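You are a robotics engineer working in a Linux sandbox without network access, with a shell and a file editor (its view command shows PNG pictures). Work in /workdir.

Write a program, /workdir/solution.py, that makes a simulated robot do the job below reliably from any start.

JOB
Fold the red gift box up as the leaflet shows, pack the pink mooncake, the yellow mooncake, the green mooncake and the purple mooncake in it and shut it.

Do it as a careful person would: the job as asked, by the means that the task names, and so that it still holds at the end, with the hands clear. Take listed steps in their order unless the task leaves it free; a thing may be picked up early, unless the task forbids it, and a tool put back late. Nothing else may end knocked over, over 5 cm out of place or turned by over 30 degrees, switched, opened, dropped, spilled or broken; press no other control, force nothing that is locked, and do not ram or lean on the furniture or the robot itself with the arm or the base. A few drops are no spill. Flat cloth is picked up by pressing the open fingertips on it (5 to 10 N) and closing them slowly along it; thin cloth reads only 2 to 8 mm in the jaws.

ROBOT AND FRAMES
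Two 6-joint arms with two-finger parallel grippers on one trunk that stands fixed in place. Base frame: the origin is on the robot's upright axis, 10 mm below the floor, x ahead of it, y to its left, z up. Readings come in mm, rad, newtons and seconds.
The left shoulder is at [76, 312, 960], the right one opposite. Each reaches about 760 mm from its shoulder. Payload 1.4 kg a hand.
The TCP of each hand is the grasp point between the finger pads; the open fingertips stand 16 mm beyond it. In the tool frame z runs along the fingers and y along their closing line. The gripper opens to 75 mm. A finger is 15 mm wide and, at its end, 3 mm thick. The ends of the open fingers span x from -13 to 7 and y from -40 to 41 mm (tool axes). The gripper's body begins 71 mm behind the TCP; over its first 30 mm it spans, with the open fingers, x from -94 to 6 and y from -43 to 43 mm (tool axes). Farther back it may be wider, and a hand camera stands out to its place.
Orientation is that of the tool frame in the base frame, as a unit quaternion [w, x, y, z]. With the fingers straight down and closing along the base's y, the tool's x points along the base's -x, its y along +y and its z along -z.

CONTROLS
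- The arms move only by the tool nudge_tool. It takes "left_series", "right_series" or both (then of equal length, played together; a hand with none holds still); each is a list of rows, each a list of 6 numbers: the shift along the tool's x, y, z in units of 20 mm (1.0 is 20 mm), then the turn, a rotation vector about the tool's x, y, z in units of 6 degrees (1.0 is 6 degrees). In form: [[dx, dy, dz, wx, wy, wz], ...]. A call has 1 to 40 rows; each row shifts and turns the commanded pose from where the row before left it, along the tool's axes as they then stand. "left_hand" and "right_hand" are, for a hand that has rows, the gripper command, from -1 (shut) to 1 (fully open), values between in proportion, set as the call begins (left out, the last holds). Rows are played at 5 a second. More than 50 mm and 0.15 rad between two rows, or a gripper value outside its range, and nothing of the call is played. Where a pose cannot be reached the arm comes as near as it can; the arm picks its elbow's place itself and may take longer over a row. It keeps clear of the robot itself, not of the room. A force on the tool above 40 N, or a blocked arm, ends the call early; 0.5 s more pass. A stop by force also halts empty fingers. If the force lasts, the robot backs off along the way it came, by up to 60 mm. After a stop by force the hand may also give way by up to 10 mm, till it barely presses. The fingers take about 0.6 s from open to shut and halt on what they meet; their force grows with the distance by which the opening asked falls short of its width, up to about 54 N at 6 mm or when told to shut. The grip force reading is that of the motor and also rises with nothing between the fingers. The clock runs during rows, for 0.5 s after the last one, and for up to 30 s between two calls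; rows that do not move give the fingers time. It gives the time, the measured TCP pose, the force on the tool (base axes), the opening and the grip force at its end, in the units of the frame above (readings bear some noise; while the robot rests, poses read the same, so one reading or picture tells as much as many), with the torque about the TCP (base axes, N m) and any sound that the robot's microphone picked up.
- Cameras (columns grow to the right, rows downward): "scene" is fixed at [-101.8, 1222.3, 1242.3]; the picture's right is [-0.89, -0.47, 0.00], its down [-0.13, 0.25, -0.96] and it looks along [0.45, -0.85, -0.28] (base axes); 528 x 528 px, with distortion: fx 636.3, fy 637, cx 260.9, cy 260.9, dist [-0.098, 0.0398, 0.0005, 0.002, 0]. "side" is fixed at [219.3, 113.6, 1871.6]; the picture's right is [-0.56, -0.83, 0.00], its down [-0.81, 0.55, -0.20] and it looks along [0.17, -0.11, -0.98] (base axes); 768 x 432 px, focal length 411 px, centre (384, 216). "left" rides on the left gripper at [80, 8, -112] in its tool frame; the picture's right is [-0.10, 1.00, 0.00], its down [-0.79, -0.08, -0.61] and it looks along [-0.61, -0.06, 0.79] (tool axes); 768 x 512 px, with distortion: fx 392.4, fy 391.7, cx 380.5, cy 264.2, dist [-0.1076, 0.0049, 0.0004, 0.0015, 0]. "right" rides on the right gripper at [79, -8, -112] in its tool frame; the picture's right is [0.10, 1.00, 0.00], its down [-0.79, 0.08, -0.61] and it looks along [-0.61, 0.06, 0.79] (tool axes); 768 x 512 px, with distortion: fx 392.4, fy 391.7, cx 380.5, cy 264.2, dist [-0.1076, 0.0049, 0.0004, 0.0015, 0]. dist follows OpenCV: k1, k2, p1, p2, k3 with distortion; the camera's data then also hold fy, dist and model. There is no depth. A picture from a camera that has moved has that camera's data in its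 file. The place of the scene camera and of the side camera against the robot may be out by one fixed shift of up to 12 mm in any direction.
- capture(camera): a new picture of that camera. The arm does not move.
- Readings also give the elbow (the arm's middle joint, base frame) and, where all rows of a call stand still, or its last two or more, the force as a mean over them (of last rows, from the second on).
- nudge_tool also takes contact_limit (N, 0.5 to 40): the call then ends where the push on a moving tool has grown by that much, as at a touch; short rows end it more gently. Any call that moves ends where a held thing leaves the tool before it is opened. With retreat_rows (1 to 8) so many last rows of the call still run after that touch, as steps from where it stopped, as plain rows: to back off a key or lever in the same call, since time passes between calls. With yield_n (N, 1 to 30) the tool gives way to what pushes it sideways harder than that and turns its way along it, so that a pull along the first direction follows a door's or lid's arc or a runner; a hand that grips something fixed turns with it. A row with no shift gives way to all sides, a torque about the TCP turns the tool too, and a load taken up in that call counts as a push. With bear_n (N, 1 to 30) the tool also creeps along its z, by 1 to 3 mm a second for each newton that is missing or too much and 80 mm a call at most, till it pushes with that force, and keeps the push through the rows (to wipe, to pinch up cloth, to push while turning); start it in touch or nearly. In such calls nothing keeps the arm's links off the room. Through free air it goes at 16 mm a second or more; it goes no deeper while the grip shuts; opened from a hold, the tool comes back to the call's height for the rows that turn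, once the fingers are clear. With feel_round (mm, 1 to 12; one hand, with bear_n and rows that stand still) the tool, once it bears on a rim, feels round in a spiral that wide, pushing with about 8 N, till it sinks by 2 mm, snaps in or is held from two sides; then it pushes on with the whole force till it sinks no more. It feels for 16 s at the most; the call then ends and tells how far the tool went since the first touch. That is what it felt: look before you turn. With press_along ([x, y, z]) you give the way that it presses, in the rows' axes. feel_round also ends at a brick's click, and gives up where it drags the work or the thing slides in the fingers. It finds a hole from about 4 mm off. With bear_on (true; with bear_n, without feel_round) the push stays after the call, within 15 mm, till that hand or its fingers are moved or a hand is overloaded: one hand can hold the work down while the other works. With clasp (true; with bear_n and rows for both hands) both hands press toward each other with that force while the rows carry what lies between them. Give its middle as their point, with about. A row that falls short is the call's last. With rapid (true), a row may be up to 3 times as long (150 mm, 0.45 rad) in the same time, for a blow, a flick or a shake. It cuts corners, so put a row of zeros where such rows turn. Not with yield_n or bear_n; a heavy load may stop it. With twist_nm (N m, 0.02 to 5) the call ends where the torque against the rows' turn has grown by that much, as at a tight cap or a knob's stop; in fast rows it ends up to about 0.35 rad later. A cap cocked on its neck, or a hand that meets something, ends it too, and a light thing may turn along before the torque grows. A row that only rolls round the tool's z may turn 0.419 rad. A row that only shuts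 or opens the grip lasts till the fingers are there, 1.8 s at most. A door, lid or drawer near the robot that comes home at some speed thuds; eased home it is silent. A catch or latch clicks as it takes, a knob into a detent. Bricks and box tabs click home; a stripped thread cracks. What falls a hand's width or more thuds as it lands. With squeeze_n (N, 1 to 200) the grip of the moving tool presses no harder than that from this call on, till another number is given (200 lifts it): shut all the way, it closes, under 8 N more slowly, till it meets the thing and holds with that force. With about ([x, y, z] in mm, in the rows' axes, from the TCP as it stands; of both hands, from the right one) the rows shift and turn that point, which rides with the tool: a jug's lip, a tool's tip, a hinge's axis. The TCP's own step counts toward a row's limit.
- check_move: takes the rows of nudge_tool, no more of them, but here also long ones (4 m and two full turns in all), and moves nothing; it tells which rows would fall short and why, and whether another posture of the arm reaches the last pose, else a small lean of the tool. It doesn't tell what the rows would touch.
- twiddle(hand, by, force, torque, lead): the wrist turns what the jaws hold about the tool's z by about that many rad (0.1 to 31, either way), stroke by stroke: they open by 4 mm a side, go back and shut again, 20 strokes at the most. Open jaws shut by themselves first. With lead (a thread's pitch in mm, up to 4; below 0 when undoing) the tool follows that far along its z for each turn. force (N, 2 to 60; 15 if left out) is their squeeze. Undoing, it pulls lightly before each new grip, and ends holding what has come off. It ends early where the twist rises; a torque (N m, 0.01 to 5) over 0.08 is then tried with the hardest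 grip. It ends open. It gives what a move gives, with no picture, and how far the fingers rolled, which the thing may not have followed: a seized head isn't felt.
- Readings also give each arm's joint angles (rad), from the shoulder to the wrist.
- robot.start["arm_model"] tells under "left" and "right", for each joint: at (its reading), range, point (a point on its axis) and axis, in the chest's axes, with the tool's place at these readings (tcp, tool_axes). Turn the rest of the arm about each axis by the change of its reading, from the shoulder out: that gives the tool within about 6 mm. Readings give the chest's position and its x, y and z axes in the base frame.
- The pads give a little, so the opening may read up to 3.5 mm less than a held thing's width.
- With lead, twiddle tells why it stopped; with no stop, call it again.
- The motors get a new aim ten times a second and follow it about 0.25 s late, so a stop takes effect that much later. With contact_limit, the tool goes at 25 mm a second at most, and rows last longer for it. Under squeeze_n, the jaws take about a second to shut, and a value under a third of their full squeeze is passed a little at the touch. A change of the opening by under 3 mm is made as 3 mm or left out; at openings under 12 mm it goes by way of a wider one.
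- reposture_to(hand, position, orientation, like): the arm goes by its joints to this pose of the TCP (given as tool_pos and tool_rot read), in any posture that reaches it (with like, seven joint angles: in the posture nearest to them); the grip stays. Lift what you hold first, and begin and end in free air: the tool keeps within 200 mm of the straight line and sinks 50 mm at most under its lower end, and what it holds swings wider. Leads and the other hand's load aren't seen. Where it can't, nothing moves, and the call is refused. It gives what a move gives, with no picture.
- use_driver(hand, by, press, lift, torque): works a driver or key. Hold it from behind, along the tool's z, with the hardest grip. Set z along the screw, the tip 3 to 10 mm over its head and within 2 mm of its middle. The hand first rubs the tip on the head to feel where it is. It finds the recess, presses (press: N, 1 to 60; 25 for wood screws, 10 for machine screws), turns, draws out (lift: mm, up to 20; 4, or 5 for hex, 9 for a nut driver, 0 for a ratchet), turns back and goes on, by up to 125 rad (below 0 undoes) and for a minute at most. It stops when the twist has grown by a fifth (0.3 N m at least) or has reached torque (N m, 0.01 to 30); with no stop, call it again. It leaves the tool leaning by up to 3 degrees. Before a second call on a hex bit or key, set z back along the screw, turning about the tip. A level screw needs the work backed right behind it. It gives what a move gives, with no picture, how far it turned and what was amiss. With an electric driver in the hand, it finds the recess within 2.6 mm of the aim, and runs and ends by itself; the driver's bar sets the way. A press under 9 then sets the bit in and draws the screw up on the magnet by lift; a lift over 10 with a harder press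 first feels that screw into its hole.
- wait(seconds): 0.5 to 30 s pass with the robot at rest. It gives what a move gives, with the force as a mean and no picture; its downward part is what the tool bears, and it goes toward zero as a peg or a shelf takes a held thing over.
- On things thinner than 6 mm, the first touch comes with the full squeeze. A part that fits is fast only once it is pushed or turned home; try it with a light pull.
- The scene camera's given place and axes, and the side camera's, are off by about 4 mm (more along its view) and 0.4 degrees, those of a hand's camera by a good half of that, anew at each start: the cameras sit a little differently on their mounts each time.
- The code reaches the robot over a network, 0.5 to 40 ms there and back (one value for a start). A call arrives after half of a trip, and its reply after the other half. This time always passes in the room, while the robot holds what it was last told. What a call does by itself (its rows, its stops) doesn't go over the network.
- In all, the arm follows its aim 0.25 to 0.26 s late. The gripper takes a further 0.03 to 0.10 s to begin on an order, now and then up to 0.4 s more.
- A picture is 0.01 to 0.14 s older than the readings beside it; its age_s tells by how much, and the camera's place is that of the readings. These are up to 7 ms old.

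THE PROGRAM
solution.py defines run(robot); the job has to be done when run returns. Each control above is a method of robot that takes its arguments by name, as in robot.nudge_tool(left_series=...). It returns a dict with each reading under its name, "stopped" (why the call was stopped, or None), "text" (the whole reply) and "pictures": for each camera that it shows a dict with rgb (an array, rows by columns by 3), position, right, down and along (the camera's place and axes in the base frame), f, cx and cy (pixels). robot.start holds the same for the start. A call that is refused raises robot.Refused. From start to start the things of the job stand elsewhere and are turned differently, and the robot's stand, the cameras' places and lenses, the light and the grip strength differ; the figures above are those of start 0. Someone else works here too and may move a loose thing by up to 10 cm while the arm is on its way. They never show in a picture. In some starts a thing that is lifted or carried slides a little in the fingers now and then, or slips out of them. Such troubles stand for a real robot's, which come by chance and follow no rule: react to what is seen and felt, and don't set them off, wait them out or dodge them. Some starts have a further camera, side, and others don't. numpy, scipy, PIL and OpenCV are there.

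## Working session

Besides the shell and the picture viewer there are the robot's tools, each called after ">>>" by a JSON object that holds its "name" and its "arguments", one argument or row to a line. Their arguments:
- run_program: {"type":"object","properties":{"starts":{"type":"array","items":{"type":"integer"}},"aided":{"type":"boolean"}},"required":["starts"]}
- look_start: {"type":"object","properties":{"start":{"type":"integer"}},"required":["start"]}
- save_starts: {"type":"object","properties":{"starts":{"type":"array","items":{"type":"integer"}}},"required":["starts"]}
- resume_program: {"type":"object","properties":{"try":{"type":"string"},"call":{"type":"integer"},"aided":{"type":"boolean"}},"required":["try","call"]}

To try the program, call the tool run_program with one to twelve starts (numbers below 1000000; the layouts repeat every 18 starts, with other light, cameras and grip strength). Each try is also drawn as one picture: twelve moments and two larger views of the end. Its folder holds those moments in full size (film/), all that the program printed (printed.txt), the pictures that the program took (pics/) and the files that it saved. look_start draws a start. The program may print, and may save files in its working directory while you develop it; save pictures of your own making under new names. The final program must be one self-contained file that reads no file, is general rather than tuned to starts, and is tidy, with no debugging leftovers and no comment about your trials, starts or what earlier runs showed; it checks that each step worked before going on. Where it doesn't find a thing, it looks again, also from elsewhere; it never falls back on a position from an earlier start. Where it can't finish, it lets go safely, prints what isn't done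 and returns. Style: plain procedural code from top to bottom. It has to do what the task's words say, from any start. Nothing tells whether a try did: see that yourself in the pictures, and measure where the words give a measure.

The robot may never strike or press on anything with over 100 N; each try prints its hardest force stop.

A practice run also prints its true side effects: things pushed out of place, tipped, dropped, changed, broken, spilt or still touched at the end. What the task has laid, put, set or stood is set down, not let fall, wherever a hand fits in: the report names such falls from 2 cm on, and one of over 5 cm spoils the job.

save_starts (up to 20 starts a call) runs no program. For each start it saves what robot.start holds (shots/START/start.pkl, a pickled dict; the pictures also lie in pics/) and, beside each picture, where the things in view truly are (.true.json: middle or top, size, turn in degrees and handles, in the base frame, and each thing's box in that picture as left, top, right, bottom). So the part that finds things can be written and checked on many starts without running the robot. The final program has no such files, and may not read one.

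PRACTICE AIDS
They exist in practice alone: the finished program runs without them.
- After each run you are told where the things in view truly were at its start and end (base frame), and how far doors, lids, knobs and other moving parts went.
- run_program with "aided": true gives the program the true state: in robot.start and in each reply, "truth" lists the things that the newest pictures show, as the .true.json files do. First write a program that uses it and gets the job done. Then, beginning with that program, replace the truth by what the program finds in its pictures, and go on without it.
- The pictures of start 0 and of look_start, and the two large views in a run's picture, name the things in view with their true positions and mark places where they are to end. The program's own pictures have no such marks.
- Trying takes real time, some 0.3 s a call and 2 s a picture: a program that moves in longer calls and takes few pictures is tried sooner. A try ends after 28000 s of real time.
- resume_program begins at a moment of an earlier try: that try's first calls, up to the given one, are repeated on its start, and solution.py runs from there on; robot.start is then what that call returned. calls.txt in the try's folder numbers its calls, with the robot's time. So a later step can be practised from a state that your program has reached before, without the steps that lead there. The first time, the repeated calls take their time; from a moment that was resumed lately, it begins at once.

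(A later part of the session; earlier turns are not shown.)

```bash
cd /workdir && wc -l src/*.py
```

```text
  425 src/a_core.py
  214 src/b_see.py
  152 src/b_table.py
  155 src/c_look.py
  154 src/d_cakes.py
  130 src/e_place.py
  204 src/f_walls.py
  146 src/g_sides.py
   62 src/h_pack.py
  112 src/i_lid.py
   69 src/y_run.py
  132 src/z_dev.py
 1955 total
```

```bash
cd /workdir && cat src/a_core.py
```

```text
"""Fold the red gift box as its leaflet shows, pack the four mooncakes and shut it.

A hinged model of the blank is fitted to the red outline in the pictures. While the blank lies flat,
that also tells the errors of the arms and cameras; later it tells whether each fold has held.

Lengths are in mm, forces in N, and angles in degrees unless they belong to joints. The box frame has
its origin on the table under the middle of the box's floor, with u to its right and v toward its lid.
"""
from itertools import product

import cv2
import numpy as np
from scipy.ndimage import map_coordinates
from scipy.optimize import least_squares
from scipy.spatial.transform import Rotation

HANDS = ("left", "right")
SIDE = {"left": -1, "right": 1}
OTHER = {"left": "right", "right": "left"}

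arms = {hand: {} for hand in HANDS}  # each arm's newest readings and commands
cakes = {}                           # x, y and turn of each mooncake that is not yet packed
notes = {}                           # what else has been found out or done


class Unfinished(Exception):
    """A step that cannot be completed."""


def until(done, count, trouble):
    """Number the attempts at a step till it is done, and give up when they have run out."""
    for attempt in range(count):
        if done():
            return
        yield attempt
    if not done():
        raise Unfinished(trouble)


# ---------------------------------------------------------------- geometry

DOWN = np.diag([-1.0, 1.0, -1.0])  # the axes of a tool that points straight down
UP = np.array([0.0, 0.0, 1.0])
FREE = np.zeros(3)                 # no push


def rot(vector):
    """The matrix of a rotation vector."""
    return cv2.Rodrigues(np.asarray(vector, float))[0]


def unrot(matrix):
    """The rotation vector of a matrix."""
    return Rotation.from_matrix(matrix).as_rotvec()


def turn(axis, degrees):
    """The matrix of a turn about "x", "y" or "z"."""
    return rot(np.eye(3)["xyz".index(axis)] * np.radians(degrees))


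def cos(degrees):
    return np.cos(np.radians(degrees))


def sin(degrees):
    return np.sin(np.radians(degrees))


def wrap(degrees, period=360):
    """The equivalent angle nearest to zero."""
    return (degrees + period / 2) % period - period / 2


def between(a, marks, values):
    """Interpolate between tuples."""
    return np.array([np.interp(a, marks, column) for column in zip(*values)])


def corners(xs, ys, zs):
    """The corners of a block."""
    return np.array(list(product(xs, ys, zs)), float)


# ---------------------------------------------------------------- the blank

CARD = 2.5  # its thickness


def cut_blank():
    """Each panel's parent, a point on its crease, the way it extends from there, and its outline."""
    def both(*half):
        return list(half) + [(-u, v) for u, v in half[::-1]]

    panels = {
        "floor": (None, None, None, both((88.5, -64), (88.5, 64))),
        "front wall": ("floor", (0, -64), (0, -1), both((4, -113), (12.5, -122.7), (86, -122.7), (86, -64))),
        "back wall": ("floor", (0, 64), (0, 1), both((86, 64), (86, 122.7))),
        "lid": ("back wall", (0, 122.7), (0, 1), both((78, 122.7), (78, 246.3))),
        "tuck flap": ("lid", (0, 246.3), (0, 1), both((73, 246.3), (73, 280), (70, 290), (62, 297.5), (52, 300.3))),
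    }
    ear = [(85.2, 68.2), (141.5, 68.2), (145.7, 72.5), (145.7, 104.6), (120.7, 118.4), (85.2, 120.7)]
    wing = [(77.5, 125), (87, 127.3), (97, 134), (107, 144.6), (117, 159.7), (126.6, 178.4), (126.6, 224.3),
            (77.5, 241.5)]
    for side, s in SIDE.items():
        for name, parent, outline in (
                ("outer wall", "floor", [(88.5, -66.3), (146.5, -66.3), (146.5, 66.3), (88.5, 66.3)]),
                ("wall top", side + " outer wall", [(146.5, -61.8), (153, -61.8), (153, 61.8), (146.5, 61.8)]),
                ("inner wall", side + " wall top", [(153, -61.6), (210.3, -58.7), (210.3, 58.7), (153, 61.6)]),
                ("front ear", "front wall", [(u, -v) for u, v in ear]),
                ("back ear", "back wall", ear),
                ("lid wing", "lid", wing)):
            panels[f"{side} {name}"] = (parent, (s * outline[0][0], 0), (s, 0), [(s * u, v) for u, v in outline])
    return panels


PANELS = cut_blank()
CREASES = list(PANELS)[1:]

# ---------------------------------------------------------------- what the pictures tell
# One vector, a state, holds the box's place (x, y, table height, heading), its creases' angles, each arm's
# errors (joint zeros, then its mount's shift and tilt, then its camera's tilt, in mrad and mm), each fixed
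# camera's errors, and the leeway granted to each hand's newest picture.

BOX = np.arange(4)
PLACE = [0, 1, 3]
FOLD = {name: 4 + i for i, name in enumerate(CREASES)}
ERRORS = {"left": np.arange(20, 35), "right": np.arange(35, 50), "scene": np.arange(50, 56), "side": np.arange(56, 62)}
LEEWAY = {"left": np.arange(62, 68), "right": np.arange(68, 74)}
ARM_USUAL = [0, 0, 0, 0, 0, 0, 7, 0, 0, 0, -18, 0, 0, 0, 0]
ARM_DOUBT = [30, 30, 30, 60, 50, 60, 8, 5, 5, 10, 15, 5, 4, 4, 4]
CAMERA_DOUBT = [8, 8, 8, 7, 7, 7]
FIRST_BELIEF = np.r_[450, 0, 740, np.zeros(17), ARM_USUAL * 2, np.zeros(24)]
FIRST_DOUBT = np.r_[30, 30, 20, 5, [0.01] * 16, ARM_DOUBT * 2, CAMERA_DOUBT * 2, [1, 1, 1, 4, 4, 4] * 2]
belief = FIRST_BELIEF.copy()
covariance = np.diag(FIRST_DOUBT ** 2)


def doubt(indices, amount):
    """Allow for these figures having changed by about this much."""
    covariance[indices, indices] += np.square(amount)


def angle(crease):
    return belief[FOLD[crease]]


def settle(angles):
    """Note creases that are known to stay at these angles."""
    belief[:] = folded(angles)
    notes["settled"].update(angles)


def folded(angles):
    """The believed state, but with these creases at these angles."""
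    state = belief.copy()
    state[[FOLD[name] for name in angles]] = list(angles.values())
    return state


def panel_frames(state):
    """For each panel, the rotation and shift that take its flat outline into the base frame."""
    frames = {"floor": (turn("z", state[3]), state[:3] + CARD / 2 * UP)}
    for name in CREASES:
        parent, crease, way, _ = PANELS[name]
        rotation, shift = frames[parent]
        fold = rot(np.array([way[1], -way[0], 0]) * np.radians(state[FOLD[name]]))
        crease = np.array([*crease, 0])
        frames[name] = (rotation @ fold, shift + rotation @ (crease - fold @ crease))
    return frames


# ---------------------------------------------------------------- the arms
# A pose is the place of the point between the fingers' ends, and the tool's axes. A goal adds the push to give there.

TIP = 16      # from the TCP to the fingers' ends
SINKING = 80  # mm a second at most
JOINT_LOW = np.array([-2.583, -1.535, 0.035, -1.535, 0.035, -2.059])
JOINT_HIGH = np.array([3.019, 2.059, 3.054, 1.535, 3.106, 2.059])
STIFFNESS = np.array([80, 80, 80, 10, 10, 10]) * 1000.0  # N mm per rad
FRICTION = np.array([6, 19, 14, 15, 15, 17]) / 1000      # rad that a joint trails its aim
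SAG = np.array([0, -2, -2, 0, 0, 0]) / 1000              # rad
PLAY = np.array([4, 3, 0, 3.5, 4.5, 4]) / 1000           # rad that a link trails its motor
FLEX = np.array([0, 1.8, 0.5, 21, 16, 0]) / 1000         # rad per N m of the arm's own weight
WEIGHTS = [0, 11.8, 9.8, 4.4, 3.9, 7.8]                  # of the links


def forward(hand, joints):
    """The nominal pose at these joint angles, and the torque of the arm's weight on each joint."""
    s = -SIDE[hand]
    points = np.array([[60, 0, 919], [80, 0, 960], [80, 0, 1224], [325, 0, 1284], [364.5, 0, 1210], [325, 0, 1175],
                       [281, 0, 1027.7]]) + [0, 300 * s, 0]
    axes = np.array([[0, 0, -s], [0, 1, 0], [0, 1, 0], [0, 1, 0], [s, 0, 0], [0, 0, s]], float)
    tool = DOWN
    for i, change in enumerate(joints - np.array([0, 0, 1, 1, 1, 0]) * np.pi / 2):
        step = rot(axes[i] * change)
        points[i + 1:] = points[i] + (points[i + 1:] - points[i]) @ step.T
        axes[i + 1:] = axes[i + 1:] @ step.T
        tool = step @ tool
    centres = np.array([points[0], points[1:3].mean(0), points[2:4].mean(0), points[3], points[4],
                        points[6] + tool @ [-30, 0, -120]])
    borne = np.triu(np.ones((6, 6))) * WEIGHTS
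    moment = (borne @ centres - borne.sum(1)[:, None] * points[:6]) / 1000
    return points[6], tool, moment[:, 0] * axes[:, 1] - moment[:, 1] * axes[:, 0]


def from_limits(joints):
    """How far joint angles lie within their ranges."""
    return min((joints - JOINT_LOW).min(), (JOINT_HIGH - joints).min())


def inverse(hand, place, tool):
    """The nominal joint angles for a pose, and how much farther the arm could stretch, in units of 100 mm."""
    s = -SIDE[hand]
    wrist = place + tool @ [-44, 0, -182.3] - [60, 300 * s, 960]
    bearing = np.arctan2(wrist[1], wrist[0])
    local = rot([0, 0, -bearing]) @ tool @ DOWN
    pitch = np.arctan2(local[0, 2], local[2, 2])
    roll = -np.arcsin(np.clip(local[1, 2], -1, 1))
    spin = np.arctan2(local[1, 0], local[1, 1])
    out, up = np.hypot(wrist[0], wrist[1]) - 20 + 74 * np.sin(pitch), wrist[2] + 74 * np.cos(pitch)
    span, upper, fore = np.hypot(out, up), 264, np.hypot(245, 60)
    bend = np.arccos(np.clip((span ** 2 - upper ** 2 - fore ** 2) / (2 * upper * fore), -1, 1))
    shoulder = np.arctan2(out, up) - np.arctan2(fore * np.sin(bend), upper + fore * np.cos(bend))
    elbow = bend + np.arctan2(60, 245)
    joints = np.array([-s * bearing, shoulder, elbow, np.pi + pitch - shoulder - elbow, np.pi / 2 + s * roll, s * spin])
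    return joints, (512 - span) / 100


def true_pose(hand, joints, drift, state):
    """Where the hand really is when its joints read so, having last moved the way of drift."""
    error = state[ERRORS[hand]]
    place, tool, _ = forward(hand, joints + error[:6] / 1000 + FLEX * forward(hand, joints)[2] - PLAY * drift)
    mount, tilt = np.array([60, -300 * SIDE[hand], 920]), rot(error[9:12] / 1000)
    return mount + error[6:9] + tilt @ (place - mount), tilt @ tool


def joints_for(hand, pose):
    """The joint readings that really bring the hand to a pose, and their margin (below 0: out of reach)."""
    error = belief[ERRORS[hand]]
    mount, tilt = np.array([60, -300 * SIDE[hand], 920]), rot(error[9:12] / 1000)
    nominal, stretch = inverse(hand, mount + tilt.T @ (pose[0] - mount - error[6:9]), tilt.T @ pose[1])
    joints = nominal - error[:6] / 1000
    joints -= FLEX * forward(hand, joints)[2]
    return joints, min(from_limits(joints), stretch if stretch < from_limits(nominal) else np.inf)


def margin(hand, *poses):
    """How well all these poses lie within an arm's reach."""
    return min(joints_for(hand, pose)[1] for pose in poses)


def take_readings(reply):
    """Note what a reply tells of the arms, and count the clicks that were heard."""
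    sounds = [line for line in reply.get("text", "").splitlines() if line.startswith("heard")]
    notes["clicks"] += sum(line.count("click") for line in sounds)
    for hand, arm in arms.items():
        tool = Rotation.from_quat(np.roll(reply[hand + "_tool_rot"], -1)).as_matrix()
        arm["read"] = (np.array(reply[hand + "_tool_pos"]) + TIP * tool[:, 2], tool)
        arm["joints"] = inverse(hand, *arm["read"])[0]
        arm["force"] = np.array(reply[hand + "_contact_force"])
        arm["torque"] = np.array(reply[hand + "_wrist_torque"])
        arm["gap"] = reply[hand + "_finger_gap"]


def where(hand):
    """The pose that a hand really has."""
    return true_pose(hand, arms[hand]["joints"], arms[hand]["drift"], belief)


def aim_of(hand):
    """The pose that a hand was last sent to."""
    return true_pose(hand, arms[hand]["aim"], 0, belief)


def start_afresh(robot, hands=HANDS):
    """Tell hands to be where they have got to, so that their commands are known again after a stop."""
    for hand in hands:
        arm = arms[hand]
        place, tool = arm["read"]
        arm.update(told=arm["read"], aim=arm["joints"], drift=np.zeros(6), push=FREE, unsure=False)
        try:
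            robot.reposture_to(hand=hand, position=(place - TIP * tool[:, 2]).tolist(),
                               orientation=np.roll(Rotation.from_matrix(tool).as_quat(), 1).tolist(),
                               like=np.insert(arm["joints"], 2, 0).tolist())
        except robot.Refused:
            say('REFUSED')
            arm["unsure"] = True


def command_for(hand, goal, lead):
    """The pose to tell a soft arm so that it gets to a goal.

    lead is 1 to make up for the joints' friction, 0 to let it hold them where they are.
    """
    arm, push = arms[hand], goal[2]
    joints = np.clip(joints_for(hand, goal)[0], JOINT_LOW, JOINT_HIGH)
    arm["drift"] = np.clip(arm["drift"] + 8 * lead * (joints - arm["aim"]) / FRICTION, -1, 1)
    arm["aim"], arm["push"] = joints, push
    told = joints + SAG + (lead * FRICTION + PLAY) * arm["drift"]
    if push.any():
        here = forward(hand, joints)[0]
        told += [(forward(hand, joints + step)[0] - here) @ push for step in np.eye(6) * 1e-4] / STIFFNESS * 1e4
    return forward(hand, np.clip(told, JOINT_LOW + 0.01, JOINT_HIGH - 0.01))[:2]


def eased(hand, place, tool, push):
    """A goal with the hand turned as little as it takes to be within the arm's reach."""
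    for _ in range(12):
        if margin(hand, (place, tool)) > 0.02:
            break
        choices = [turn(axis, way) @ tool for axis in "xyz" for way in (-2, 2)]
        tool = max(choices, key=lambda axes: margin(hand, (place, axes)))
    return place, tool, push


def blend(first, second, share):
    """The pose at this share of the way between two others."""
    return first[0] + (second[0] - first[0]) * share, first[1] @ rot(unrot(first[1].T @ second[1]) * share)


def steps_between(first, second, length, swing):
    """How many steps of at most this length and swing (rad) lead from one pose to another."""
    return int(max(np.linalg.norm(second[0] - first[0]) / length,
                   np.linalg.norm(unrot(first[1].T @ second[1])) / swing)) + 1


def subdivide(ways, speed):
    """Fill in the hands' lists of goals, so that there is one for each fifth of a second."""
    fine = {hand: [(*aim_of(hand), arms[hand]["push"])] for hand in ways}
    for goals in zip(*ways.values()):
        legs = {hand: (fine[hand][-1], eased(hand, *goal)) for hand, goal in zip(ways, goals)}
        count = max(max(steps_between(old, new, speed / 5, 0.12), int(np.linalg.norm(new[2] - old[2]) / 10) + 1,
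                        int((old[0][2] - new[0][2]) / (SINKING / 5)) + 1) for old, new in legs.values())
        for hand, (old, new) in legs.items():
            fine[hand] += [(*blend(old, new, share), old[2] + (new[2] - old[2]) * share)
                           for share in np.linspace(0, 1, count + 1)[1:]]
    return {hand: goals[1:] for hand, goals in fine.items()}


def rows_for(ways, lead):
    """The rows of nudge_tool that take the hands through closely spaced goals."""
    rows = {hand: [] for hand in ways}
    for goals in zip(*ways.values()):
        legs = {hand: (arms[hand]["told"], command_for(hand, goal, lead)) for hand, goal in zip(ways, goals)}
        parts = max(steps_between(*leg, 46, 0.145) for leg in legs.values())
        for hand, part in product(legs, range(parts)):
            (old, old_tool), (new, new_tool) = arms[hand]["told"], blend(*legs[hand], (part + 1) / parts)
            shift = old_tool.T @ (new - TIP * new_tool[:, 2] - old + TIP * old_tool[:, 2])
            rows[hand].append(np.r_[shift / 20, np.degrees(unrot(old_tool.T @ new_tool)) / 6].tolist())
            arms[hand]["told"] = (new, new_tool)
    return rows


def move(robot, ways, speed=150, rest=0.0, gap=None, lead=1, **options):
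    """Move hands, in step, through their lists of goals; rest is the time that they stay at the last."""
    ways = subdivide(ways, speed)
    for hand, goals in ways.items():
        if margin(hand, *goals) < -0.25:
            raise Unfinished(f"the {hand} hand cannot reach far enough")
        if gap is not None:
            options[hand + "_hand"] = gap / 37.5 - 1
    series = {hand + "_series": rows + [[0.0] * 6] * round(rest * 5) for hand, rows in rows_for(ways, lead).items()}
    for first in range(0, max(map(len, series.values())), 40):
        reply = robot.nudge_tool(**{name: rows[first:first + 40] for name, rows in series.items()}, **options)
        take_readings(reply)
        if reply["stopped"] or "out of reach" in reply["text"]:
            start_afresh(robot)
            notes["scrapes"] += "robot's body" in reply["text"]
            if "left the tool" in (reply["stopped"] or ""):
                return
            raise Unfinished(reply["stopped"] or "a hand could not get to where it was sent")


def grip(robot, hand, gap, squeeze=200, seconds=0.8):
    """Open or shut a hand that stands still."""
    order = {hand + "_series": [[0.0] * 6] * round(seconds * 5), hand + "_hand": gap / 37.5 - 1}
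    reply = robot.nudge_tool(**order, squeeze_n=squeeze)
    take_readings(reply)
    if reply["stopped"]:
        start_afresh(robot)


def sole(tool):
    """How far the lowest corner of the shut fingers' end lies below its middle."""
    return np.array([0, 0, 5.5 * abs(tool[2, 0]) + 3 * abs(tool[2, 1])])


def box_pose(hand, place, attitude=(0, 0, 0), push=FREE, jaw=0, box=belief):
    """A goal in the box frame, mirrored for the left hand so that u counts toward the hand's own side.

    The attitude holds three angles: from pointing down with the jaws closing along u, the hand spins (its
    camera outward), leans (its fingers inward) and rakes (its fingers toward the lid). The point
    placed lies jaw mm along the closing line, toward the outer finger.
    """
    (spin, lean, rake), s, heading = attitude, SIDE[hand], turn("z", box[3])
    tool = heading @ turn("z", 90) @ turn("x", s * lean) @ turn("y", -rake) @ turn("z", s * spin) @ DOWN
    mirrored = heading * [s, 1, 1]
    return box[:3] + mirrored @ place + s * jaw * tool[:, 1] + sole(tool), tool, mirrored @ push


def in_box(hand):
    """Where the fingers' end is, in the mirrored box frame."""
    place, tool = where(hand)
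    return turn("z", -belief[3]) @ (place - sole(tool) - belief[:3]) * [SIDE[hand], 1, 1]


def go(robot, hand, *goals, **options):
    """Move a hand through goals given as for box_pose."""
    move(robot, {hand: [box_pose(hand, *goal) for goal in goals]}, **options)


def shifted(hand, pose, shift=(0, 0, 0), push=FREE):
    """A goal that lies this far from a pose, in the mirrored box frame."""
    mirrored = turn("z", belief[3]) * [SIDE[hand], 1, 1]
    return pose[0] + mirrored @ shift, pose[1], mirrored @ push


def hinged(pose, v, degrees, push=FREE):
    """A goal that is a pose swung, top toward the box's front, about the line on the table at this v."""
    heading = turn("z", belief[3])
    centre, swing = belief[:3] + heading @ [0, v, 0], heading @ turn("x", degrees) @ heading.T
    return centre + swing @ (pose[0] - centre), swing @ pose[1], heading @ push
```

```bash
cd /workdir && cat src/f_walls.py src/g_sides.py
```

```text
# ---------------------------------------------------------------- the front and back walls
# Card springs back by about half of what it is bent, so each crease is bent well past where it is to stay.

def reach(hand, *goals):
    """How well goals given as for box_pose lie within an arm's reach."""
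    return margin(hand, *[box_pose(hand, *goal) for goal in goals])


def on_panel(hand, panel, spot, angles, clear=0.0):
    """A spot just outside a panel, and the way that folds it, with creases at these angles (mirrored box frame)."""
    state, mirror = folded(angles), np.array([SIDE[hand], 1, 1])
    state[BOX] = 0
    rotation, shift = panel_frames(state)[panel]
    place = (rotation @ (mirror * [*spot, -clear]) + shift) * mirror
    return np.maximum(place, (-np.inf, -np.inf, 0.5)), rotation[:, 2] * mirror


def bear_down(robot, hand, force=15):
    """Have a hand push downward where it is, and keep that up."""
    move(robot, {hand: [shifted(hand, where(hand), push=-force * UP)]}, lead=0)


def pin_down(robot, hand, u, v, attitude):
    """Hold the blank on the table with a fingertip."""
    go(robot, hand, *[(place, attitude) for place in ((u + 20, v - 30, 110), (u, v - 15, 65), (u, v, 15))],
       gap=0, speed=200, rest=0.2)
    go(robot, hand, ((u, v, 1), attitude), speed=35)
    bear_down(robot, hand, 24)


def let_go(robot, hand, shift):
    """Ease a hand off what it presses on, and take it this far away."""
    pose = where(hand)
    move(robot, {hand: [shifted(hand, pose, way) for way in (3 * UP, 12 * UP, shift)]})


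def curl_wing(robot, hand):
    """Bend up a lid wing that lies flat: one finger pins the lid, the other lifts the wing's edge as the hand rolls."""
    rake = next((rake for rake in (25, 35)
                 if reach(hand, ((88, 195, 24), (0, -40, rake)), ((93, 195, 0), (0, 0, rake))) > 0.08), 42)
    middle, inward, push = np.array([98.0, 195, 0]), np.array([-1.0, 0, 0]), -19 * UP
    along = box_pose(hand, middle, push=inward)[2]
    go(robot, hand, (middle + 70 * UP, (0, 2, rake)), (middle + 14 * UP, (0, 2, rake)), gap=68, rest=0.4)
    middle[:2] += (middle - in_box(hand))[:2] * 0.5
    go(robot, hand, (middle - UP, (0, 2, rake)), speed=30)
    middle = in_box(hand) * [1, 1, 0] + UP
    go(robot, hand, (middle, (0, 3.5, rake), push))
    for lean in np.arange(2.6, -1.5, -0.7):  # till both fingers bear
        go(robot, hand, (middle, (0, lean, rake), push))
        if np.cross(along, UP) @ arms[hand]["torque"] > -0.1:
            break
    go(robot, hand, (middle, (0, lean, rake), push), gap=0, squeeze_n=12, rest=0.6)
    for roll in np.linspace(3, 36, 6):
        push = push + 0.5 * (np.interp(roll, (8, 16), (3, 5)) + along @ arms[hand]["force"]) * inward
        place = middle + 38 * inward + (arms[hand]["gap"] / 2 + 4) * (sin(roll + 2) * UP - cos(roll + 2) * inward)
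        goal = place, (0, -roll, rake), push - roll / 10 * UP
        if arms[hand]["gap"] < 45 or reach(hand, goal) < 0.02:
            break
        go(robot, hand, goal, rest=1.6 * (roll == 36))
    move(robot, {hand: [(*aim_of(hand), -10 * UP)]}, gap=min(75, arms[hand]["gap"] + 6), squeeze_n=200)
    let_go(robot, hand, (25, 0, 50))


def lift_back_wall(robot, hand):
    """Raise the lid and back wall as one, on a finger slid in under the lid's bent wing."""
    def fork(a, force):
        place, normal = on_panel(hand, "lid", (80, 190), {"back wall": a}, 1)
        return np.maximum(place, (0, 0, 4)), (0.8 * a, 67, np.interp(a, (0, 50), (10, 0))), normal * force, 37.5

    def beside(u, z):
        return (u, 190, z), (0, 67, 10), FREE, 37.5

    go(robot, hand, beside(160, 50), gap=75)
    pin_down(robot, OTHER[hand], 45, -25, (90, 42, 10))
    go(robot, hand, beside(150, 14), rest=0.4)
    go(robot, hand, beside(135, 4), fork(0, 0), speed=35)
    go(robot, hand, *[fork(a, 3) for a in (5, 15, 30, 45, 60, 80, 100)], speed=80, rest=2)
    go(robot, hand, fork(75, 0), fork(50, 0))
    move(robot, {hand: [shifted(hand, aim_of(hand), (80, -15, 20))]})
    let_go(robot, OTHER[hand], (80, 0, 60))


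def has_card(hand):
    return 1 < arms[hand]["gap"] < 5


def has_strayed():
    return (np.abs(wrap(belief[PLACE] - notes["place"])) > [30, 30, 8]).any()


def carry(robot, hand):
    """Slide the clasped box to the place where it is folded."""
    (place, tool), (x, y, heading) = aim_of(hand), notes["place"]
    swing = turn("z", heading - belief[3])
    move(robot, {hand: [([x, y, belief[2]] + swing @ (place - belief[:3]), swing @ tool, FREE)]}, speed=70, rest=0.2)
    belief[PLACE] = x, y, heading


def clasp(robot, hand):
    """Have this hand, or none, hold the box down by its front wall."""
    holder = notes["holder"]
    if hand not in (holder, None):
        attitude, v = (90, 36, 0), on_panel(hand, "front wall", (42, -115), {})[0][1]
        go(robot, hand, ((75, v - 10, 130), attitude), ((44, v, 70), attitude), gap=45, speed=200, rest=0.2)
        go(robot, hand, ((42, (v - 130) / 3, 30), attitude), speed=70)
        go(robot, hand, ((42, -64, 30), attitude), gap=0, squeeze_n=25, rest=0.6)
        grip(robot, hand, 0, 25)
        if not has_card(hand):
            raise Unfinished("the front wall could not be held")
        belief[FOLD["front wall"]] = 90
    if holder not in (hand, None):
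        pose = where(holder)
        move(robot, {holder: [shifted(holder, pose, 2 * UP)]})
        grip(robot, holder, 45, seconds=0.4)
        move(robot, {holder: [shifted(holder, pose, way) for way in (55 * UP, (60, -15, 100), (150, 0, 130))]})
    notes["holder"] = hand
    if hand:
        if has_strayed():
            carry(robot, hand)
            look(robot, slid=10)
        bear_down(robot, hand)


def lift_front_wall(robot, hand):
    """Rock the blank up by pressing its lid flat, pinch the raised front wall, and bend it while lowering it."""
    other, bend = OTHER[hand], angle("back wall")
    aloft = box_pose(hand, (150, -80, 230), (80, 40, 30))

    def on_lid(a, clear=2):
        return on_panel(other, "lid", (20, 160), {"back wall": a}, -clear)[0], (90, 22, 18)

    def on_wall(a, depth=30, push=FREE):
        return hinged(box_pose(hand, (42 + 0.3 * (30 - depth), -64, 60 - depth), (90, 36, 0)), -64, 90 - a, push)

    def rocked(a, floor, depth=30):
        return hinged(on_wall(a, depth), 64, -floor)

    go(robot, other, ((150, 60, 150), (80, 22, 18)), on_lid(bend, 25), gap=0)
    go(robot, other, *[on_lid(a) for a in np.linspace(bend, 2, 6)], speed=50)
    move(robot, {hand: [aloft, rocked(0, bend - 3, -30)]}, gap=60, rest=0.2)
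    move(robot, {hand: [rocked(0, bend - 3)]}, speed=70)
    grip(robot, hand, 0, 40, 1.4)
    if not has_card(hand):
        move(robot, {hand: [rocked(0, bend, -40), aloft]}, gap=60, squeeze_n=200)
        go(robot, other, on_lid(bend / 2), on_lid(bend, 25), speed=50)
        return
    go(robot, other, ((30, 155, 30), (90, 22, 18)), ((200, 130, 110), (80, 30, 15)), ((260, 60, 200), (40, 30, 15)))
    move(robot, {hand: [rocked(90 * share, (bend - 3) * (1 - share)) for share in np.linspace(0.2, 1, 5)]}, speed=70)
    move(robot, {hand: [on_wall(a, push=-4 * UP) for a in (110, 130)]}, speed=70, rest=3)
    move(robot, {hand: [on_wall(a, push=-2 * UP) for a in (110, 90)]}, speed=70)
    notes["holder"] = hand
    carry(robot, hand)
    clasp(robot, None)


def set_back_wall(robot, hand):
    """Push the back wall far inward, and press it down till its ears give a little, so that it springs back upright."""
    def face(a, force=0.0, down=0.0, v=104, u=50):
        place, normal = on_panel(hand, "back wall", (u, v), {"back wall": a}, 5)
        return place, (0, np.interp(a, (100, 140), (68, 42)), 0), normal * force - down * UP

    start = angle("back wall") - 10
    go(robot, hand, face(90, v=180, u=190), face(start, v=180, u=160), gap=0)
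    pin_down(robot, OTHER[hand], 135, -18, (25, 50, 0))
    go(robot, hand, face(start, v=180), face(90, 1.5, v=180), face(112, 2, v=178), speed=100)
    go(robot, hand, face(114, 1.5, 3, v=170), face(125, 2, 4, v=130), face(135, 2, 5, v=110), speed=60)
    go(robot, hand, face(140, 3, 6), rest=0.2, speed=60)
    height = in_box(hand)[2]
    for down in np.arange(9, 23, 1.5):
        go(robot, hand, face(134 + down, 3, down), rest=0.2)
        if in_box(hand)[2] < height - 6:
            break
    robot.wait(seconds=5)
    go(robot, hand, face(138, 2, 3), face(115, v=125), face(95, v=150), face(75, v=170), face(75, v=180, u=170),
       speed=100)
    let_go(robot, OTHER[hand], (60, 0, 120))


def raise_back(robot):
    for _ in until(lambda: angle("back wall") > 32, 6, "the back wall did not rise"):
        if angle("right lid wing") < 11:
            work(robot, curl_wing, "right", {"right lid wing": 20})
        else:
            work(robot, lift_back_wall, "right", {"back wall": 48})


def raise_front(robot):
    for _ in until(lambda: angle("front wall") > 45, 3, "the front wall did not rise"):
        work(robot, lift_front_wall, "left", {"front wall": 71, "back wall": angle("back wall") - 5}, slid=8)


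def stand_back_wall(robot):
    for attempt in until(lambda: angle("back wall") > 82, 3, "the back wall does not stay up"):
        if attempt == 2 and angle("back wall") > 76:
            return
        if has_strayed():
            clasp(robot, "left")
            clasp(robot, None)
            look(robot, {"front wall": 71})
        left_flap_on_table = on_table(box_pose("left", (146, -66, 0))[0]) > -10
        work(robot, set_back_wall, "right" if left_flap_on_table else "left",
             {"back wall": 90, "left back ear": -15, "right back ear": -15})


# ---------------------------------------------------------------- the ears and side walls

LOCKED = {"outer wall": 90, "wall top": 80, "inner wall": 99, "front ear": 90, "back ear": 90}


def push_ear(robot, hand, end):
    """Swing the front or back ear on a hand's side far into the box with a fingertip."""
    name, s = f"{hand} {end} ear", 1 if end == "back" else -1
    attitudes = (0, 59, 0), (-25, 52, 42) if end == "back" else (-12, 53, 20)

    def face(a, force=0.0):
        place, normal = on_panel(hand, name, (126, 83 * s), {name: a}, 6)
        return place, between(a, (55, 142), attitudes), normal * force

    v = 1.5 * face(angle(name))[0][1] - 16 * s
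    go(robot, hand, ((215, v, 80), (0, 60, 0)), gap=0)
    go(robot, hand, ((185, v, 32), (0, 60, 0)), ((122, v, 23), (0, 60, 0)), speed=100, rest=0.2)
    go(robot, hand, *[face(a, 1.2) for a in (-10, 10, 30, 55, 80, 104, 125, 146)], speed=60, rest=3)
    go(robot, hand, *[face(a) for a in (120, 90, 55)], speed=100)
    move(robot, {hand: [shifted(hand, aim_of(hand), (60, 0, 20))]})


def push_ears(robot, hand):
    push_ear(robot, hand, "back")
    push_ear(robot, hand, "front")


def lift_outer_wall(robot, hand):
    """While the other hand lifts the box, slide a finger under a side flap, and swing the flap up."""
    name, other = hand + " outer wall", OTHER[hand]
    held = aim_of(other)

    def fork(a, force=0.0):
        place, normal = on_panel(hand, name, (155, -22), {name: a}, 2)
        return np.maximum(place, (0, -22, 6)), between(a, (0, 90), ((0, 67, 0), (0, 55, 20))), normal * force, 37.5

    def beside(u, z, attitude=(0, 67, 0)):
        return (u, -22, z), attitude, FREE, 37.5

    go(robot, hand, beside(235, 60), gap=75)
    move(robot, {other: [shifted(other, held, 42 * UP)]}, speed=80)
    go(robot, hand, beside(226, 14), speed=60, rest=0.2)
    go(robot, hand, beside(218, 6), fork(0), speed=50)
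    move(robot, {other: [shifted(other, held)], hand: [box_pose(hand, *fork(6, 1))]}, speed=40)
    bear_down(robot, other)
    go(robot, hand, *[fork(a, 3) for a in (15, 30, 45, 60, 75, 90, 100)], speed=60, rest=2)
    go(robot, hand, fork(70), fork(35), beside(230, 40, (0, 60, 10)), beside(230, 90, (0, 60, 10)), speed=100)


def lean_lid_back(robot, hand):
    """Bend the lid backward, out of the way of the hand that rolls the inner wall."""
    def face(a, force=0.0):
        place, normal = on_panel(hand, "lid", (35, 215), {"lid": a}, -5)
        return place, (0, 35, 52), -normal * force

    aloft = (150, 0, 160), (0, 35, 40)
    go(robot, hand, aloft, face(angle("lid") + 14), gap=0)
    go(robot, hand, face(-15, 2), face(-45, 2), speed=70, rest=2)
    go(robot, hand, face(-20), face(5), aloft, speed=100)


def straighten_back_wall(robot, hand):
    """Nudge the back wall upright, so that the inner wall passes over its ear."""
    def face(a, force=0.0, u=45):
        place, normal = on_panel(hand, "back wall", (u, 175), {"back wall": a}, 7)
        return place, (0, 66, 0), normal * force

    start, aloft = angle("back wall") - 12, ((200, 70, 150), (0, 60, 0))
    go(robot, hand, aloft, face(start, u=160), face(start), gap=0)
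    go(robot, hand, face(88 + angle("lid") / 2, 0.5), speed=30, rest=1)
    go(robot, hand, face(80), face(80, u=160), aloft, speed=100)


def roll_inner_wall(robot, hand):
    """Roll an inner wall over the ears, squeeze it against the outer one, and press it down till both tabs click."""
    other, earlier = OTHER[hand], notes["clicks"] - notes["tabs"][hand]

    def tip(u, z, lean, push=FREE):
        return (u, 5, z), (0, lean, 32), push, -27

    def locked():
        notes["tabs"][hand] = notes["clicks"] - earlier
        return notes["tabs"][hand] >= 2

    move(robot, {other: [hinged(where(other), -64, 2, -15 * UP)]})
    go(robot, hand, tip(215, 110, 55), tip(205, 65, 55), gap=52)
    go(robot, hand, tip(160, 55, 55), tip(125, 80, 45, (-1, 0, 0.5)), tip(93, 90, 32, (-2, 0, 0)), speed=70)
    go(robot, hand, tip(76, 88, 22, (-3.5, 0, -1.5)), tip(60, 78, 14, (-2, 0, -3.5)), tip(54, 61, 8, -5 * UP), speed=40)
    go(robot, hand, tip(54, 42, 5, -4 * UP), tip(60, 26, 3, -3 * UP), ((86, 5, 20), (0, 0, 28)), speed=40)
    grip(robot, hand, 26)
    go(robot, hand, ((82, 0, 4), (0, 3, 22)), speed=40)
    for _ in range(8):  # squeezing by turns hard and lightly walks the tabs over the floor to their slots
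        grip(robot, hand, 0, 45, 1.2)
        grip(robot, hand, 0, 4, 1.2)
        if arms[hand]["gap"] < 11:
            break
    for force, squeeze in ((0, 0), (7, 20), (7, 45), (11, 20), (14, 45), (14, 30)):
        if not locked():
            go(robot, hand, ((84.5, 24 + 0.6 * force, 12 + 0.5 * force), (0, 0, 50 + 0.2 * force), -force * UP),
               speed=40, rest=0.2)
        if squeeze and not locked():
            grip(robot, hand, 14)
        if squeeze and not locked():
            grip(robot, hand, 0, squeeze, 1.2)
    move(robot, {hand: [shifted(hand, where(hand), 2 * UP)]})
    grip(robot, hand, 40)
    go(robot, hand, ((86, 0, 80), (0, 0, 35)), ((150, -20, 130), (0, 20, 20)))
    if locked():
        settle({f"{hand} {name}": degrees for name, degrees in LOCKED.items()})


def fold_ears_of(robot, hand):
    clasp(robot, OTHER[hand])
    look(robot)
    work(robot, push_ears, hand, {hand + " back ear": 82, hand + " front ear": 82})


def fold_ears(robot):
    for hand in HANDS:
        ears = hand + " back ear", hand + " front ear"
        for _ in until(lambda: min(map(angle, ears)) > 60, 3, f"the {hand} ears do not stay in"):
            fold_ears_of(robot, hand)


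def raise_sides(robot):
    for hand in reversed(HANDS):
        for attempt in until(lambda: angle(hand + " outer wall") > 32, 3, f"the {hand} side wall did not rise"):
            if attempt:
                fold_ears_of(robot, hand)
            clasp(robot, OTHER[hand])
            work(robot, lift_outer_wall, hand, {hand + " outer wall": 49, "back wall": angle("back wall") - 4})


def lock_sides(robot):
    for hand in HANDS:
        for _ in until(lambda: notes["tabs"][hand] >= 2, 3, f"the {hand} wall's tabs did not click into their slots"):
            clasp(robot, OTHER[hand])
            if hand == "right" and angle("lid") > -8:
                work(robot, lean_lid_back, hand, {"lid": -15})
            if angle("back wall") < 85:
                work(robot, straighten_back_wall, hand, {"back wall": 87})
            work(robot, roll_inner_wall, hand,
                 {hand + " outer wall": 90, hand + " wall top": 81, hand + " inner wall": 98})
    settle({"front wall": 90, "back wall": 90})
```

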